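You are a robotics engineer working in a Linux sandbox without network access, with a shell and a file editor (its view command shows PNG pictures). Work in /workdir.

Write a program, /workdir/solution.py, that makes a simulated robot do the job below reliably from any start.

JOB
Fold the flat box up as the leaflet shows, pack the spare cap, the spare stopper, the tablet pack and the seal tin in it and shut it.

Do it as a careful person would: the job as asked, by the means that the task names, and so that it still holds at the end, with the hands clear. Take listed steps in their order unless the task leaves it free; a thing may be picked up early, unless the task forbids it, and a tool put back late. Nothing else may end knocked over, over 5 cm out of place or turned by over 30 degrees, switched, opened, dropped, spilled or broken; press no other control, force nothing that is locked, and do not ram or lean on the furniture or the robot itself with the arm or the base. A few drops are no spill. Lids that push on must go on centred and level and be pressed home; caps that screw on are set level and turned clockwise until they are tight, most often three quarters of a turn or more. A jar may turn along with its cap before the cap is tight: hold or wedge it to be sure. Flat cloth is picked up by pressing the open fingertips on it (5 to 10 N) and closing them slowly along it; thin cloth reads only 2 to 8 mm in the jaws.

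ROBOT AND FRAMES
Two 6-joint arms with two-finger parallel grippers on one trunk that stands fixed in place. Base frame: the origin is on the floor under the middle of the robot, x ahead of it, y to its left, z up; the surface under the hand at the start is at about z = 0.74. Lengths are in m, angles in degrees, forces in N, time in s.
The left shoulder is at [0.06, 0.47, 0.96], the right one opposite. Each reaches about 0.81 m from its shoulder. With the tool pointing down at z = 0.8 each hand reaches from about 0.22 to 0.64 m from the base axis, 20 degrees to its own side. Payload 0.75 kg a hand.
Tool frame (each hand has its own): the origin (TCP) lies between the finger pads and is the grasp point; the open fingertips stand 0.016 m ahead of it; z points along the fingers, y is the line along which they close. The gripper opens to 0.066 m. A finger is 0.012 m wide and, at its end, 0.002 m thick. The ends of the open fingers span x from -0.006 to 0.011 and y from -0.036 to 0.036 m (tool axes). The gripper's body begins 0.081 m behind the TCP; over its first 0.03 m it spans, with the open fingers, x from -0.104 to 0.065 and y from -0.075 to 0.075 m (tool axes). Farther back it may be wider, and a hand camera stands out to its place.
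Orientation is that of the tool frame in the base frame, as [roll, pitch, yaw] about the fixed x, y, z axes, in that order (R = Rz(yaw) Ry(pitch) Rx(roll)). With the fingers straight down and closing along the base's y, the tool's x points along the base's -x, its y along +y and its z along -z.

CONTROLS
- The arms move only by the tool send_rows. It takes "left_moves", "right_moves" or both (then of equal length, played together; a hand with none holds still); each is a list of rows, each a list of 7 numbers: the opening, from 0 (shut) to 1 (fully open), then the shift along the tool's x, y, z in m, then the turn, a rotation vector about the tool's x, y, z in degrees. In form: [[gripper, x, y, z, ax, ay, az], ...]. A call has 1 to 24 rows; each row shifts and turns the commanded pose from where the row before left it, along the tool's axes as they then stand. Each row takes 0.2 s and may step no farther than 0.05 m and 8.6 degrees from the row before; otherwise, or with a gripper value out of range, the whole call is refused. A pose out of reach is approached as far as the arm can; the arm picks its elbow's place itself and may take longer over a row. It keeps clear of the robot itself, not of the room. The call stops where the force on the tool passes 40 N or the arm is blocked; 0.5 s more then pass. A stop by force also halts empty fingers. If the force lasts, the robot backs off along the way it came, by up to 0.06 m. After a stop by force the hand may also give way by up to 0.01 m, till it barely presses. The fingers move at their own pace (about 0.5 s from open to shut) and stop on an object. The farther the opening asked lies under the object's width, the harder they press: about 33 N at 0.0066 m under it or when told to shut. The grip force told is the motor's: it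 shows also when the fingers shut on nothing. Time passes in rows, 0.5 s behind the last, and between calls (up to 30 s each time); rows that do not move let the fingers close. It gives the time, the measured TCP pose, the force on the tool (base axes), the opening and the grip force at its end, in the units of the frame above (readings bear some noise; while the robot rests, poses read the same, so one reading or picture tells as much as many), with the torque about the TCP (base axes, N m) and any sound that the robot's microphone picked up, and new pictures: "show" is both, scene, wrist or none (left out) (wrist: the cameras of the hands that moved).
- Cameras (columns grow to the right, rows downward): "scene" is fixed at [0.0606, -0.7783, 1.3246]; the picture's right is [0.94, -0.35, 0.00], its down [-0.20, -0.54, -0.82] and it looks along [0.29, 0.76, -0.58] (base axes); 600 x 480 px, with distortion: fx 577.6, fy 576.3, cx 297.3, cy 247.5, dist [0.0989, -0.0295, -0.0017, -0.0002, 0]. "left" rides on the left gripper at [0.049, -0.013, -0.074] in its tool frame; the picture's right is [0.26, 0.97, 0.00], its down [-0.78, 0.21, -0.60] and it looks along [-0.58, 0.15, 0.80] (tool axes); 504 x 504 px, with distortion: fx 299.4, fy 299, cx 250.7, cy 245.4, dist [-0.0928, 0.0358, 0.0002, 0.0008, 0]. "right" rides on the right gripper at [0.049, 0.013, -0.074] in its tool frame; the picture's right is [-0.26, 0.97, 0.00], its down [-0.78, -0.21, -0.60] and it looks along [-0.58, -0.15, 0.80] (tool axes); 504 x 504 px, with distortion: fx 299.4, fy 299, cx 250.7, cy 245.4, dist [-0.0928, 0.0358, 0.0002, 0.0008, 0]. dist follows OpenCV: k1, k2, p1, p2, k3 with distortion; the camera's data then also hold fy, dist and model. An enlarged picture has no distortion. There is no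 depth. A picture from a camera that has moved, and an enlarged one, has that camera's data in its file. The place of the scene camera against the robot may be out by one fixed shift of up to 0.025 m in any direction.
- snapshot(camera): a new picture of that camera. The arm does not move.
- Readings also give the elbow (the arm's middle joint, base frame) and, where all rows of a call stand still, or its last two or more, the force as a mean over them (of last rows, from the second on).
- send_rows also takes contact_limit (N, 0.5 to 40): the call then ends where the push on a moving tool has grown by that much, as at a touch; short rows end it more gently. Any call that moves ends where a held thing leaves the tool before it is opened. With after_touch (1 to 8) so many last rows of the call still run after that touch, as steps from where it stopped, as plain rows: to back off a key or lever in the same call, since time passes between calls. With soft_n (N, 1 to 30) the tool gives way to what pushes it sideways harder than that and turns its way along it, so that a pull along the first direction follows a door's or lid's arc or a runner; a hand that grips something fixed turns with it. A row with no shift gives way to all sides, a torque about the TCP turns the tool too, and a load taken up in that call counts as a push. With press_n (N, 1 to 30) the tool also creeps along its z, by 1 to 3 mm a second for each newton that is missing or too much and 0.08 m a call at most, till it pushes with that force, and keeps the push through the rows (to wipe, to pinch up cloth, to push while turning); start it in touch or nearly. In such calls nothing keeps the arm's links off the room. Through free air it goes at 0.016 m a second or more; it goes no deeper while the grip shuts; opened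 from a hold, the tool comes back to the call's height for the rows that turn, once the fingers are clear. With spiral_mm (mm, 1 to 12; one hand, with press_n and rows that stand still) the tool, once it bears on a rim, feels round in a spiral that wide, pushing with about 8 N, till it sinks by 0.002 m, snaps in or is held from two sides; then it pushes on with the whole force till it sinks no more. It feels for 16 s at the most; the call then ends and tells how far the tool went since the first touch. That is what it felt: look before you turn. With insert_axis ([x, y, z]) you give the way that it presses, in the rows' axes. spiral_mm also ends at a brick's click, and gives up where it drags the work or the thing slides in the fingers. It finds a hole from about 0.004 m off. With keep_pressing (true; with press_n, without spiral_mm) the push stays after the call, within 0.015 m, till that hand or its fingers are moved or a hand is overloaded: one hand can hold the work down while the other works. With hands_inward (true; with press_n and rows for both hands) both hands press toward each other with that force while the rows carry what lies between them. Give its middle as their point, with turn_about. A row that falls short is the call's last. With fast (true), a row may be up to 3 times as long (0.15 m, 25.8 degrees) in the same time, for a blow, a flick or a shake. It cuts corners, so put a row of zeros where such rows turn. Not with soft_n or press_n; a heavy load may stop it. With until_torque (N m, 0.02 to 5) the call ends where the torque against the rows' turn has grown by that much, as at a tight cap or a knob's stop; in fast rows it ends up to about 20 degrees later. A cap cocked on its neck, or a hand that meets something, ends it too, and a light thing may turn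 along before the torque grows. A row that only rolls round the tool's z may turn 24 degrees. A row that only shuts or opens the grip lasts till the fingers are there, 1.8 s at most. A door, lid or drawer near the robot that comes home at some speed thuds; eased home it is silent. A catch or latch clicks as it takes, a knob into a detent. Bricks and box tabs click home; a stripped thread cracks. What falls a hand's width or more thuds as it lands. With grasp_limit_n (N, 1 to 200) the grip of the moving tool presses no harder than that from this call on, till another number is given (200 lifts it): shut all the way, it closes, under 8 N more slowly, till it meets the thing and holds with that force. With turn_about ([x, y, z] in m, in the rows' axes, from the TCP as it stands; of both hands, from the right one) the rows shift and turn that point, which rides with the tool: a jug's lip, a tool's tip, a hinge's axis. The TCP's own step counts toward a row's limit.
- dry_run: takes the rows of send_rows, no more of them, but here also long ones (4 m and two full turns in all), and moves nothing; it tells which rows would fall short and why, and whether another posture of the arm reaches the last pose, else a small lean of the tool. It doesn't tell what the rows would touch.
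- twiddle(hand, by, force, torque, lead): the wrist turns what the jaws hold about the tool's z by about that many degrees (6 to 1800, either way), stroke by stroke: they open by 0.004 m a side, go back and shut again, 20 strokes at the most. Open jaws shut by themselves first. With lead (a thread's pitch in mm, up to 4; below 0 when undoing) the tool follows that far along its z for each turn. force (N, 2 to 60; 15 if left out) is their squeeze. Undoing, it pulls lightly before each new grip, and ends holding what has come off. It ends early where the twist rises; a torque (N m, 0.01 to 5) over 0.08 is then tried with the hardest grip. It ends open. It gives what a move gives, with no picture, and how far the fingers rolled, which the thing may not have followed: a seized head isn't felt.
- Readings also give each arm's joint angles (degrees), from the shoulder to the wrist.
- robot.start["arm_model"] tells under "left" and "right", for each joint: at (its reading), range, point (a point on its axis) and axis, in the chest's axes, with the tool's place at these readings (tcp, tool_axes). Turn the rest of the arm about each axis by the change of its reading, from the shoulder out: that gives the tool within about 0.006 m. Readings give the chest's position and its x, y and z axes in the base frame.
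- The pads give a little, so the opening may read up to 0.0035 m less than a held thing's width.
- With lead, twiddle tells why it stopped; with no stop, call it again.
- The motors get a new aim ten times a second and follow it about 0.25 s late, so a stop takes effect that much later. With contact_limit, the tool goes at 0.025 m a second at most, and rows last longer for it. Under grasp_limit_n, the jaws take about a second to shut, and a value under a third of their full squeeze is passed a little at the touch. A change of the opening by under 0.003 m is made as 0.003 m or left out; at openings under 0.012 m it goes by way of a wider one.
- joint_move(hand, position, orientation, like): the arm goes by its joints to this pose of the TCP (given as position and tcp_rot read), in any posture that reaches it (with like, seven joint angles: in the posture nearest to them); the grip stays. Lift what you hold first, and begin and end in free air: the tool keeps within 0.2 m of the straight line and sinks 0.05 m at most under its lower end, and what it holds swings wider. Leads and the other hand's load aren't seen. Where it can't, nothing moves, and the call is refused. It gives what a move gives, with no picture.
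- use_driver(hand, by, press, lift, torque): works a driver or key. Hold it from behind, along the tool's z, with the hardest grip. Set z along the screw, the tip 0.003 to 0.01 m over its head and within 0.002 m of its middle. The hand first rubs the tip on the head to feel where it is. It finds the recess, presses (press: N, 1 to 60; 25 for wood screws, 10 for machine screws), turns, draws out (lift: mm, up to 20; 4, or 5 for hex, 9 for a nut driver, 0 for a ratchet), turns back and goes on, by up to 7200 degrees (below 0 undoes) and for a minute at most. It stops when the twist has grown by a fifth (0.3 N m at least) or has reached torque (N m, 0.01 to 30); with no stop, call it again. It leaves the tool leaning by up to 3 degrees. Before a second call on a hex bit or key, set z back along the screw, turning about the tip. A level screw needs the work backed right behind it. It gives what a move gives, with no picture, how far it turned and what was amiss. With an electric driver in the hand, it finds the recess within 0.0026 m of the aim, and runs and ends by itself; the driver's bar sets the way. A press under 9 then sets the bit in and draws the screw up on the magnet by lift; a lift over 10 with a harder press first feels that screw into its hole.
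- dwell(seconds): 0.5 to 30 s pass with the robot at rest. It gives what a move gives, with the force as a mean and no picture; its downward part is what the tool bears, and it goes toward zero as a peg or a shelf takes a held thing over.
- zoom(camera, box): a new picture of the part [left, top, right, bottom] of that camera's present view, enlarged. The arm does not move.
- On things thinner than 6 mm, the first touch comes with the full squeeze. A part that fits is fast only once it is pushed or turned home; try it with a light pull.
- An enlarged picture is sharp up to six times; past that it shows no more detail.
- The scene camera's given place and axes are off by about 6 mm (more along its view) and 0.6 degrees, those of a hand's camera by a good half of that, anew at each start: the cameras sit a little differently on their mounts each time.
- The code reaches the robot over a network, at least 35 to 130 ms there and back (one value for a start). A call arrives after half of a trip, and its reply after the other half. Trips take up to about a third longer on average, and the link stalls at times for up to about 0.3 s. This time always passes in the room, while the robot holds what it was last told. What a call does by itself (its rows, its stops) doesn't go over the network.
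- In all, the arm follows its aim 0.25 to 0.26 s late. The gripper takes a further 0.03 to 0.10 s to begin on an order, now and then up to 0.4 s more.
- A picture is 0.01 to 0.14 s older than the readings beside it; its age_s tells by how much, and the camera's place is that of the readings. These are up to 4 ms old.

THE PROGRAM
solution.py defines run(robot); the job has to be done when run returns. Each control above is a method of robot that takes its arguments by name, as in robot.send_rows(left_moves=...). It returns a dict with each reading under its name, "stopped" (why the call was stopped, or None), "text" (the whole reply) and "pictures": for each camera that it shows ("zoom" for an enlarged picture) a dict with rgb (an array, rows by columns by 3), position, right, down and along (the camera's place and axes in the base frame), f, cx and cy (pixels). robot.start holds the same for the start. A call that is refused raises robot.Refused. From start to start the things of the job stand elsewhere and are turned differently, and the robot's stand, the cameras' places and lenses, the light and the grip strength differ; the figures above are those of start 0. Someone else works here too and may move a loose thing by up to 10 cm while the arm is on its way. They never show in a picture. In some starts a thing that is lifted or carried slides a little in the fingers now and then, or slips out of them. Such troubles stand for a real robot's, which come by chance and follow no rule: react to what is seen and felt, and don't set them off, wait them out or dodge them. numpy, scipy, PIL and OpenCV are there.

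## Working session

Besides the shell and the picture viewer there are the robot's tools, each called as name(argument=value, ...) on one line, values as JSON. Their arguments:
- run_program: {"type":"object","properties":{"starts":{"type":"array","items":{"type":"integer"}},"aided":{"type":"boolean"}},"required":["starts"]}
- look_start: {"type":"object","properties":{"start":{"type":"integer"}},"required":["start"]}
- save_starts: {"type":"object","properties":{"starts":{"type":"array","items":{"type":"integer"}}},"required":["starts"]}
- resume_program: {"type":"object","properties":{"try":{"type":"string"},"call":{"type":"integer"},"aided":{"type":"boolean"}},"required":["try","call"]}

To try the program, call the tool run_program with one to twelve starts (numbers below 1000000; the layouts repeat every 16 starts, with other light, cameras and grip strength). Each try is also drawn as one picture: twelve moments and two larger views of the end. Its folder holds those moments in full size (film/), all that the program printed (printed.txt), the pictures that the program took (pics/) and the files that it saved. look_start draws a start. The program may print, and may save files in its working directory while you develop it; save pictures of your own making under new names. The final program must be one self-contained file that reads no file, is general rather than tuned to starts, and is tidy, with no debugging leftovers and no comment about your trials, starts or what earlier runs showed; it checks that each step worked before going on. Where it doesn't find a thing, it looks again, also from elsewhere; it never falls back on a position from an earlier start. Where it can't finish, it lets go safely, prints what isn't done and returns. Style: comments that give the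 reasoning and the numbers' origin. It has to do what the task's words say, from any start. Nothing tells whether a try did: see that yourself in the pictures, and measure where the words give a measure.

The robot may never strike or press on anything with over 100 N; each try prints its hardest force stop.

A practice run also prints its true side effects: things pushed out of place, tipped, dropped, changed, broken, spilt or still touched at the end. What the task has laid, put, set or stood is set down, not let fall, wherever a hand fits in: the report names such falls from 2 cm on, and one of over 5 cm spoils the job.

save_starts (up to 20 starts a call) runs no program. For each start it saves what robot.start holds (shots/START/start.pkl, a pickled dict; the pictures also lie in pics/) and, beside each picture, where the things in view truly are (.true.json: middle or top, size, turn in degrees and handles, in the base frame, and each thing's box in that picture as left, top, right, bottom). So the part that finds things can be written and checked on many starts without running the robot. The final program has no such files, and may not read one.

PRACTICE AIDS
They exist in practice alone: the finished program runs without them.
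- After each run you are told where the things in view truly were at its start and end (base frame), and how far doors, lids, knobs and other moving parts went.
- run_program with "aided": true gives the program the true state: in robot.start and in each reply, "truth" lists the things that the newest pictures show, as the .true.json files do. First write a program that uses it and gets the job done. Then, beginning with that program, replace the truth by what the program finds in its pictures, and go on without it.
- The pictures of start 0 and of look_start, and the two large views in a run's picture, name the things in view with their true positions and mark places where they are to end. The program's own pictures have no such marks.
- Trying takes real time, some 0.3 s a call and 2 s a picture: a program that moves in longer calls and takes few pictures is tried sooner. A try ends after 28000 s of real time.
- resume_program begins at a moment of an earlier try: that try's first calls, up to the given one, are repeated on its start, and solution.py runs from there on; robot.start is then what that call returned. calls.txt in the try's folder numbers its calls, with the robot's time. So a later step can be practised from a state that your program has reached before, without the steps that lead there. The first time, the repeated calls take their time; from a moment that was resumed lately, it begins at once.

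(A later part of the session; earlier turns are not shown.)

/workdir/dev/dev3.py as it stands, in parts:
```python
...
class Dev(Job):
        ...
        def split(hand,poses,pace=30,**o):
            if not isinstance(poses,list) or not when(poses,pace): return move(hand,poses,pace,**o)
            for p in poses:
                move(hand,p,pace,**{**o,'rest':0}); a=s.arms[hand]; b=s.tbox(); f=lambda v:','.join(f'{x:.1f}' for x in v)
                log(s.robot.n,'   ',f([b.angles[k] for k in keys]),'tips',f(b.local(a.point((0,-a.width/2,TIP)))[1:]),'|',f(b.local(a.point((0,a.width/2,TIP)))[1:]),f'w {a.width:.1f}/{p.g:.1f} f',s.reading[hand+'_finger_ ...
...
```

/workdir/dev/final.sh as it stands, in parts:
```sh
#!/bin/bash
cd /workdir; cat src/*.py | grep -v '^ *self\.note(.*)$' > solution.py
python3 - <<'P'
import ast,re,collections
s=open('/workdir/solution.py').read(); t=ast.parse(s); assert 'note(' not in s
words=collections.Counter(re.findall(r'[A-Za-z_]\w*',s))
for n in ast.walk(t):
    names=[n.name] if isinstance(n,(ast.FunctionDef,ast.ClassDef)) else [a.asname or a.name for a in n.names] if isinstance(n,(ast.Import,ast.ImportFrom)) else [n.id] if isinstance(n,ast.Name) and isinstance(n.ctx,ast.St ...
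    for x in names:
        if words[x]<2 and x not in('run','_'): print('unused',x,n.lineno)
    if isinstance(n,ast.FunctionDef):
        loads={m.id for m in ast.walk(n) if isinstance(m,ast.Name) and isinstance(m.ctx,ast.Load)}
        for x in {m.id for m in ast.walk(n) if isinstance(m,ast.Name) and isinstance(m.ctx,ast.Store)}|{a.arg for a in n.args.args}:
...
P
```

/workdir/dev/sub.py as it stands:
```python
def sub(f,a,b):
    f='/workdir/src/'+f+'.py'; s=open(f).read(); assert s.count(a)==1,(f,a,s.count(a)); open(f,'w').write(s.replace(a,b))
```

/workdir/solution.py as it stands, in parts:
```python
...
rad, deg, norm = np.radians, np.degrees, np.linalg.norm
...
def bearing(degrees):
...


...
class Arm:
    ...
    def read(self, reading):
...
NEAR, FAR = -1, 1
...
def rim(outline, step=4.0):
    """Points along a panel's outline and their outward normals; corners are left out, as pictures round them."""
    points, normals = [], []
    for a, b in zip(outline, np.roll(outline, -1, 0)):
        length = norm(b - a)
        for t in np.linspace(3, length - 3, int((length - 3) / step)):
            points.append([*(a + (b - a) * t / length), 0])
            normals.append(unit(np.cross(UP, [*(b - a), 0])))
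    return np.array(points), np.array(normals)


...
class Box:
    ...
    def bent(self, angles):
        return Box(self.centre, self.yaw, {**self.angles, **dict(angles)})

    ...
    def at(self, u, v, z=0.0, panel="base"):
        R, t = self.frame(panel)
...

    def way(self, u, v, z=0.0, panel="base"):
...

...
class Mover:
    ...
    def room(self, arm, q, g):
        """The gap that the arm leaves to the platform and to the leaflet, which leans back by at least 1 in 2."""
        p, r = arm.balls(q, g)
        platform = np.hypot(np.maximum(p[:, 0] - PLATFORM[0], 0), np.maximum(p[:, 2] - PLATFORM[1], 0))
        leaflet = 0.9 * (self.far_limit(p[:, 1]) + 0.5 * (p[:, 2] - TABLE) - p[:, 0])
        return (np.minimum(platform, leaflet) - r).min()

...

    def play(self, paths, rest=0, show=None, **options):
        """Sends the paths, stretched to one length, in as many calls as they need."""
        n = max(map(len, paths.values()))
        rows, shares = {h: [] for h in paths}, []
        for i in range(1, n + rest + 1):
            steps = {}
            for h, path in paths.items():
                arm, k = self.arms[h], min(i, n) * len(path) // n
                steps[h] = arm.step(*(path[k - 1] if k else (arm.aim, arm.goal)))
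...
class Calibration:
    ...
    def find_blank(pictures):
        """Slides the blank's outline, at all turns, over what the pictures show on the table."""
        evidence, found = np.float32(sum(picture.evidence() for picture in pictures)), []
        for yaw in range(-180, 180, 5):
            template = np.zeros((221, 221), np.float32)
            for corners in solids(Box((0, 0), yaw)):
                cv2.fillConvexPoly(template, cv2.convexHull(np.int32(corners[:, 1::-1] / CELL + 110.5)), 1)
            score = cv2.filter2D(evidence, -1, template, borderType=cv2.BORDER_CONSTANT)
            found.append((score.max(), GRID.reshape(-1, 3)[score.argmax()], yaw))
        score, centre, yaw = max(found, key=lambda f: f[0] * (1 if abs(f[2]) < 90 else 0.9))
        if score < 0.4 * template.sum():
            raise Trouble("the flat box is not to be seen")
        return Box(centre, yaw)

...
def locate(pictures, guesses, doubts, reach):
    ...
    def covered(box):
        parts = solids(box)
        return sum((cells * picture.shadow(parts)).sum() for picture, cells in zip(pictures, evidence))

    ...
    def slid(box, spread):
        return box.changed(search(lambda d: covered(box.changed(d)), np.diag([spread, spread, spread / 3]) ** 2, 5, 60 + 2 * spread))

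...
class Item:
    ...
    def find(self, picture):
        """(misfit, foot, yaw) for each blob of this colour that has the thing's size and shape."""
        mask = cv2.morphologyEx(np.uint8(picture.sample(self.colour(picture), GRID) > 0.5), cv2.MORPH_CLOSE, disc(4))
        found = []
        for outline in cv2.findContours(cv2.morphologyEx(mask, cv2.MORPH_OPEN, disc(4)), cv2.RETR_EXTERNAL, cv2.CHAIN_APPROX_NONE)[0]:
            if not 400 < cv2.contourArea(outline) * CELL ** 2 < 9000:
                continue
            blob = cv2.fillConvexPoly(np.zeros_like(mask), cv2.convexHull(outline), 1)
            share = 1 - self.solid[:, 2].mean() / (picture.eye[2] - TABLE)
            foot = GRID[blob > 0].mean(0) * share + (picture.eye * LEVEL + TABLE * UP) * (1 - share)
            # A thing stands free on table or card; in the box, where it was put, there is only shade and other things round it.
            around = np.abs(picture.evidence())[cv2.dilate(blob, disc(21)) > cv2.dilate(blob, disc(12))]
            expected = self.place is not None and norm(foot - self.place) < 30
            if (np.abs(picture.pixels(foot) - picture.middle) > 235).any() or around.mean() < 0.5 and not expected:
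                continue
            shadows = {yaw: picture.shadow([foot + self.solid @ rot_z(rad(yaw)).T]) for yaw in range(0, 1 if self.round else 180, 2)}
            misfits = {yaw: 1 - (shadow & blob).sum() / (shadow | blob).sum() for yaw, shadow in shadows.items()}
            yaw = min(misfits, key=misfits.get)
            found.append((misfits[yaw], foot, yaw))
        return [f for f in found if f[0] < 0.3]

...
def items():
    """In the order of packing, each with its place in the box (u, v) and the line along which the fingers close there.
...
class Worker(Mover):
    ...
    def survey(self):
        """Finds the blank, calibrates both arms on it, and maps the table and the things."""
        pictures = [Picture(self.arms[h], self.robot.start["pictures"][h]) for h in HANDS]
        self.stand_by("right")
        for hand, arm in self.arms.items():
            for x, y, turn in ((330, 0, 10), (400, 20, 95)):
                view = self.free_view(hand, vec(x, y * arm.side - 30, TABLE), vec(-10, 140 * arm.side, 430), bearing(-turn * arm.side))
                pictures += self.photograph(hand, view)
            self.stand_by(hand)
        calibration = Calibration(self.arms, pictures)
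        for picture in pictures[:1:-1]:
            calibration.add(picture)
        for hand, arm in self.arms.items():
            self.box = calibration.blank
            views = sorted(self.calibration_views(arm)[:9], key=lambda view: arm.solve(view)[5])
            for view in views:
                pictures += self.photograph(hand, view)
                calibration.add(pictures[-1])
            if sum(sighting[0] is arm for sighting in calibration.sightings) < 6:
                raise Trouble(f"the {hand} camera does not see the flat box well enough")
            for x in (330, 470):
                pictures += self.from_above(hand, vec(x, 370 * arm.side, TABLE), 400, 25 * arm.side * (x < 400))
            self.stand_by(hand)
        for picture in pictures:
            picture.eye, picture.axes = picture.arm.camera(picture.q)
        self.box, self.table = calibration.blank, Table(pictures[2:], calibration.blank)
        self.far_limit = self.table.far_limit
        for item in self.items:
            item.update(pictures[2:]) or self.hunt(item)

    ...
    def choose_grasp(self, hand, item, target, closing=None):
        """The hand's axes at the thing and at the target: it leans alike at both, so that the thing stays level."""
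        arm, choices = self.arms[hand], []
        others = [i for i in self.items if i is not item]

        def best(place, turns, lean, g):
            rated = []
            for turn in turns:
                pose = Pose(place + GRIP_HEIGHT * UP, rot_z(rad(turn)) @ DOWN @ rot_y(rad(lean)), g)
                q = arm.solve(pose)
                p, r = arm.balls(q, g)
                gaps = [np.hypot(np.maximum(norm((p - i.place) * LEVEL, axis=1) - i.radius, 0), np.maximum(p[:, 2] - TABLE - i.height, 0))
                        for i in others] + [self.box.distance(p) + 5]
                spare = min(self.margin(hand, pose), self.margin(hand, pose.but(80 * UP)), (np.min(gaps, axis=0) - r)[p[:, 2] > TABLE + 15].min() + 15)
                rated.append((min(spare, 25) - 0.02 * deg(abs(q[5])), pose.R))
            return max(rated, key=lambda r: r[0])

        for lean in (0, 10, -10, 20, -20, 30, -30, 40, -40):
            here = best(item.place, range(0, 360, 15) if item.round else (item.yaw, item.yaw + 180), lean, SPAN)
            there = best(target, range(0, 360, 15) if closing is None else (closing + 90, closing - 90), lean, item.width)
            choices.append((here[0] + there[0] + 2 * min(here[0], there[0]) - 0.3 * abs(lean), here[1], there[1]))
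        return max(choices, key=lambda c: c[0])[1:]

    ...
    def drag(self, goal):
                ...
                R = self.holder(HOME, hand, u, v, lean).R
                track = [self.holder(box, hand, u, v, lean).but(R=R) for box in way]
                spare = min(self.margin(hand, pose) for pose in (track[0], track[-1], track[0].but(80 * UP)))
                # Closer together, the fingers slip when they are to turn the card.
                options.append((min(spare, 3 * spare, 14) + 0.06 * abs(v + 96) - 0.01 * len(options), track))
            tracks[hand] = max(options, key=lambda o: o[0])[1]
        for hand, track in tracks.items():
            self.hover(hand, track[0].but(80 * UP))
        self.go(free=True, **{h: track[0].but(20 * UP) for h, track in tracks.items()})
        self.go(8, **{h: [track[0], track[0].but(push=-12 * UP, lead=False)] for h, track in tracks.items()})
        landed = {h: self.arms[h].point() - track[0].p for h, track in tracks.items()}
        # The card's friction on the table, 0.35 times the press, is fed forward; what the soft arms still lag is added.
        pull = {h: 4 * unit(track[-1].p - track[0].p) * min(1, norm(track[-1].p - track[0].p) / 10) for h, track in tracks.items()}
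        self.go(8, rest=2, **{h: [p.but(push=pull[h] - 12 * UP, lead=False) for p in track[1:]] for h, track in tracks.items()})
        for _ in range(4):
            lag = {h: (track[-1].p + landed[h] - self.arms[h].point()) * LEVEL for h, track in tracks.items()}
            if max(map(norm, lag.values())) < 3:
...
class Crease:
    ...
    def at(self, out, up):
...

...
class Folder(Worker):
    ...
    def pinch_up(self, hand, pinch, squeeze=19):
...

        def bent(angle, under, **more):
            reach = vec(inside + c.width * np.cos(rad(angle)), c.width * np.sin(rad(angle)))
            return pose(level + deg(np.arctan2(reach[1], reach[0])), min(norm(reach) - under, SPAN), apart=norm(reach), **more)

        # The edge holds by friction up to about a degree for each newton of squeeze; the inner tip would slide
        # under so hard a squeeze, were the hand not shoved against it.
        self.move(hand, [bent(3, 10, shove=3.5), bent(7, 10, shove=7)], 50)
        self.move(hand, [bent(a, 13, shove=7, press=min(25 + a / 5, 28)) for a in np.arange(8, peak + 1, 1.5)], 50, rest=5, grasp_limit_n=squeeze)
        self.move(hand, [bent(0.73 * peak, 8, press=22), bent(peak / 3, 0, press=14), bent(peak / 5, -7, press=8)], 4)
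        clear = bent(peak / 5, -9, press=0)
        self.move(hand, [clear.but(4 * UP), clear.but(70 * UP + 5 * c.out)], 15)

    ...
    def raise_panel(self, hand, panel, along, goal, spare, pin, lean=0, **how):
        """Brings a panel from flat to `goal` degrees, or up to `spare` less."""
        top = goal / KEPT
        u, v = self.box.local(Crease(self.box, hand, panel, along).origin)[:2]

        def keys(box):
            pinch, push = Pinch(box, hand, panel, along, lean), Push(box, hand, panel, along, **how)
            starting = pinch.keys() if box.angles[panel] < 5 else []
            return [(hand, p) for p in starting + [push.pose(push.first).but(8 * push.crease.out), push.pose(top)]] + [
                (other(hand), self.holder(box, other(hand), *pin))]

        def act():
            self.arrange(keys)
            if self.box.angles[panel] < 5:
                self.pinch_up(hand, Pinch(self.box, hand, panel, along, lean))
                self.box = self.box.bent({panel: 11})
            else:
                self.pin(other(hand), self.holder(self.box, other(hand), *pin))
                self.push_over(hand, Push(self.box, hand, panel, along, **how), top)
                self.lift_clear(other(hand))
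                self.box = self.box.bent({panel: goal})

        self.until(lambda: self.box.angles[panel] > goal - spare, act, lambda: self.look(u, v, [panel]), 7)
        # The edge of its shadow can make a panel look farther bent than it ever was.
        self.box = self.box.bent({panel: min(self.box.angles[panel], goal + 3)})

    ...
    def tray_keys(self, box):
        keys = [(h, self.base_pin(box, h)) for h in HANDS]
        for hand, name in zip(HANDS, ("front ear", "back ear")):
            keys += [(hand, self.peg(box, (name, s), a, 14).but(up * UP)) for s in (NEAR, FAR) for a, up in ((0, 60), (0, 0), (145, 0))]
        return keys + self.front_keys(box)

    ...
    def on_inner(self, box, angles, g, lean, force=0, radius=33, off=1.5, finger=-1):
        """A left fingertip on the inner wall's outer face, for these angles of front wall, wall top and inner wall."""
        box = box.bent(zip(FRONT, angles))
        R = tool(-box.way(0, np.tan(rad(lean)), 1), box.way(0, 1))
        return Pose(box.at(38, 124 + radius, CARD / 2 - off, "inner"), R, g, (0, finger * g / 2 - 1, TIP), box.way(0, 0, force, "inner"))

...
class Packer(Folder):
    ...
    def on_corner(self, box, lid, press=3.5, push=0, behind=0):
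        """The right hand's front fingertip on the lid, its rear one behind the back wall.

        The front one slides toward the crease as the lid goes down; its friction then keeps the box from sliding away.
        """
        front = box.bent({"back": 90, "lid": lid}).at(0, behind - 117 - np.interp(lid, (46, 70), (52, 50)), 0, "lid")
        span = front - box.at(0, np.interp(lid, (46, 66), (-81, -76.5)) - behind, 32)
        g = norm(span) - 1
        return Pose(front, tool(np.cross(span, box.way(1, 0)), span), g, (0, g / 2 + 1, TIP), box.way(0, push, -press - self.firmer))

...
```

```bash
cd /workdir; dev/final.sh >/dev/null; cp solution.py /tmp/before.py; python3 - <<'E'
import glob
cuts = {
 ('b_box',91): ' {**self.angles', ('d_see',240): ' np.diag([spread', ('d_see',255): ' for picture, cells',
 ('d_see',272): None, ('d_see',295): ' cv2.RETR_EXTERNAL', ('d_see',306): ' for yaw in',
 ('e_work',43): ' bearing(-turn', ('e_work',86): None, ('e_work',130): ' np.maximum(p[:, 2]', ('e_work',132): ' (np.min(gaps',
 ('e_work',192): ' for i in self.items', ('e_work',256): ' for t in np', ('e_work',275): ' for h, track',
 ('f_fold',88): ' **options)', ('f_fold',122): ' 50, rest=5', ('f_fold',188): ' for s in (NEAR', ('f_fold',212): ' (0, finger * g',
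 ('f_fold',251): None, ('f_fold',264): None, ('f_shut',33): None, ('f_shut',44): ' box.way(0, push', ('g_job',59): ' lambda: self.look'}
files={n:open(f'/workdir/src/{n}.py').read().split('\n') for n,_ in cuts}
for (n,k),cut in sorted(cuts.items(),reverse=True):
    if not cut: continue
    l=files[n][k-1]; i=l.rindex(cut); stack=[]
    for j,ch in enumerate(l[:i]):
        if ch in '([{': stack.append(j)
        elif ch in ')]}': stack.pop()
    files[n][k-1:k]=[l[:i],' '*(stack[-1]+1)+l[i+1:]]
for n,ls in files.items(): open(f'/workdir/src/{n}.py','w').write('\n'.join(ls))
E
cd dev; python3 - <<'E'
from sub import sub
sub('d_see','''        self.front = np.percentile(x[start - np.cumprod(self.free[start::-1], 0).sum(0).astype(int) + 1][np.abs(self.y) < 330], 60)
''','''        edge = x[start - np.cumprod(self.free[start::-1], 0).sum(0).astype(int) + 1]
        self.front = np.percentile(edge[np.abs(self.y) < 330], 60)
''')
sub('e_work','''            views = [(near, item.place, 300, turn) for turn in (40, -40)] + sorted(views, key=lambda view: norm(view[1] - item.place))
''','''            views.sort(key=lambda view: norm(view[1] - item.place))
            views = [(near, item.place, 300, turn) for turn in (40, -40)] + views
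''')
sub('f_fold','''            ((3, 14, 8), 48, 2), ((12, 20, 12), 48, 3), ((25, 22, 13), 45, 3), ((40, 22, 13), 40, 3), ((55, 22, 13), 35, 3),
            ((70, 22, 13), 30, 3), ((88, 24, 14), 30, 4), ((89, 40, 17), 30, 6), ((89, 55, 18), 30, 6), ((89, 75, 20), 30, 6))], 6, 0.5)
''','''            ((3, 14, 8), 48, 2), ((12, 20, 12), 48, 3), ((25, 22, 13), 45, 3), ((40, 22, 13), 40, 3),
            ((55, 22, 13), 35, 3), ((70, 22, 13), 30, 3), ((88, 24, 14), 30, 4), ((89, 40, 17), 30, 6),
            ((89, 55, 18), 30, 6), ((89, 75, 20), 30, 6))], 6, 0.5)
''')
sub('f_fold','''                (first, 36, 25, 0), ((70, 55, 13), 40, 20, 3), ((88, 65, 17), 45, 15, 5), ((89, 75, 20), 45, 10, 6), ((89, 92, 28), 44, 6, 7))]
''','''                (first, 36, 25, 0), ((70, 55, 13), 40, 20, 3), ((88, 65, 17), 45, 15, 5),
                ((89, 75, 20), 45, 10, 6), ((89, 92, 28), 44, 6, 7))]
''')
sub('f_shut','''        tip = box.at(0, -117 - reach, 0, "lid") if 90 - back - lid < lean - 22.6 else box.at(0, -255, 0, "lid") - (138 - reach) * face
''','''        on_face = 90 - back - lid >= lean - 22.6
        tip = box.at(0, -255, 0, "lid") - (138 - reach) * face if on_face else box.at(0, -117 - reach, 0, "lid")
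''')
E
cd ..; dev/final.sh; python3 - <<'E'
import ast,difflib
a,b=[ast.unparse(ast.parse(open(f).read())).split('\n') for f in('/tmp/before.py','/workdir/solution.py')]
print('\n'.join(l[:200] for l in difflib.unified_diff(a,b,n=0,lineterm='')))
E
diff /tmp/before.py solution.py | grep '^>' | cut -c1-135; grep -n -i -E "start[s ]|trial|run [0-9]|earlier|debug|truth" solution.py | grep '#\|"""' 
```

```text
1845 lines; over 130: []
--- 
+++ 
@@ -754 +754,2 @@
-        self.front = np.percentile(x[start - np.cumprod(self.free[start::-1], 0).sum(0).astype(int) + 1][np.abs(self.y) < 330], 60)
+        edge = x[start - np.cumprod(self.free[start::-1], 0).sum(0).astype(int) + 1]
+        self.front = np.percentile(edge[np.abs(self.y) < 330], 60)
@@ -883 +884,2 @@
-            views = [(near, item.place, 300, turn) for turn in (40, -40)] + sorted(views, key=lambda view: norm(view[1] - item.place))
+            views.sort(key=lambda view: norm(view[1] - item.place))
+            views = [(near, item.place, 300, turn) for turn in (40, -40)] + views
@@ -1437 +1439,2 @@
-        tip = box.at(0, -117 - reach, 0, 'lid') if 90 - back - lid < lean - 22.6 else box.at(0, -255, 0, 'lid') - (138 - reach) * face
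+        on_face = 90 - back - lid >= lean - 22.6
+        tip = box.at(0, -255, 0, 'lid') - (138 - reach) * face if on_face else box.at(0, -117 - reach, 0, 'lid')
>         return Box(self.centre[:2] + d[:2], self.yaw + d[2],
>                    {**self.angles, **{k: self.angles[k] + a for k, a in zip(HINGES, d[3:])}})
>         return box.changed(search(lambda d: covered(box.changed(d)),
>                                   np.diag([spread, spread, spread / 3]) ** 2, 5, 60 + 2 * spread))
>     within = np.concatenate([cells[cv2.erode(picture.shadow(solids(box)), disc(5)) > 0]
>                              for picture, cells in zip(pictures, evidence)])
>         edge = x[start - np.cumprod(self.free[start::-1], 0).sum(0).astype(int) + 1]
>         self.front = np.percentile(edge[np.abs(self.y) < 330], 60)
>         for outline in cv2.findContours(cv2.morphologyEx(mask, cv2.MORPH_OPEN, disc(4)),
>                                         cv2.RETR_EXTERNAL, cv2.CHAIN_APPROX_NONE)[0]:
>             shadows = {yaw: picture.shadow([foot + self.solid @ rot_z(rad(yaw)).T])
>                        for yaw in range(0, 1 if self.round else 180, 2)}
>                 view = self.free_view(hand, vec(x, y * arm.side - 30, TABLE), vec(-10, 140 * arm.side, 430),
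>                                       bearing(-turn * arm.side))
>             views.sort(key=lambda view: norm(view[1] - item.place))
>             views = [(near, item.place, 300, turn) for turn in (40, -40)] + views
>                 gaps = [np.hypot(np.maximum(norm((p - i.place) * LEVEL, axis=1) - i.radius, 0),
>                                  np.maximum(p[:, 2] - TABLE - i.height, 0))
>                 spare = min(self.margin(hand, pose), self.margin(hand, pose.but(80 * UP)),
>                             (np.min(gaps, axis=0) - r)[p[:, 2] > TABLE + 15].min() + 15)
>         crowding = sum(np.maximum(i.radius + item.radius + 55 - norm(places - i.place, axis=1), 0)
>                        for i in self.items if i is not item)
>         way = [self.box.changed(t * vec(*(goal.centre - self.box.centre)[:2], goal.yaw - self.box.yaw))
>                for t in np.linspace(0, 1, 5)]
>         pull = {h: 4 * unit(track[-1].p - track[0].p) * min(1, norm(track[-1].p - track[0].p) / 10)
>                 for h, track in tracks.items()}
>         self.go(pace, **{hand: poses, other(hand): [held.but(push=held.push * UP - share * p.push * LEVEL) for p in poses]},
>                 **options)
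>         self.move(hand, [bent(a, 13, shove=7, press=min(25 + a / 5, 28)) for a in np.arange(8, peak + 1, 1.5)],
>                   50, rest=5, grasp_limit_n=squeeze)
>             keys += [(hand, self.peg(box, (name, s), a, 14).but(up * UP))
>                      for s in (NEAR, FAR) for a, up in ((0, 60), (0, 0), (145, 0))]
>         return Pose(box.at(38, 124 + radius, CARD / 2 - off, "inner"), R, g,
>                     (0, finger * g / 2 - 1, TIP), box.way(0, 0, force, "inner"))
>             ((3, 14, 8), 48, 2), ((12, 20, 12), 48, 3), ((25, 22, 13), 45, 3), ((40, 22, 13), 40, 3),
>             ((55, 22, 13), 35, 3), ((70, 22, 13), 30, 3), ((88, 24, 14), 30, 4), ((89, 40, 17), 30, 6),
>             ((89, 55, 18), 30, 6), ((89, 75, 20), 30, 6))], 6, 0.5)
>                 (first, 36, 25, 0), ((70, 55, 13), 40, 20, 3), ((88, 65, 17), 45, 15, 5),
>                 ((89, 75, 20), 45, 10, 6), ((89, 92, 28), 44, 6, 7))]
>         on_face = 90 - back - lid >= lean - 22.6
>         tip = box.at(0, -255, 0, "lid") - (138 - reach) * face if on_face else box.at(0, -117 - reach, 0, "lid")
>         return Pose(front, tool(np.cross(span, box.way(1, 0)), span), g, (0, g / 2 + 1, TIP),
>                     box.way(0, push, -press - self.firmer))
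>         self.until(lambda: self.box.latched, self.fold_front,
>                    lambda: self.look(0, 90, FRONT, or_else=[LATCHED, zip(FRONT, HOOKED)]), 7)
1263:    """Starts a fold in card that lies flat, where no finger gets under it.
```

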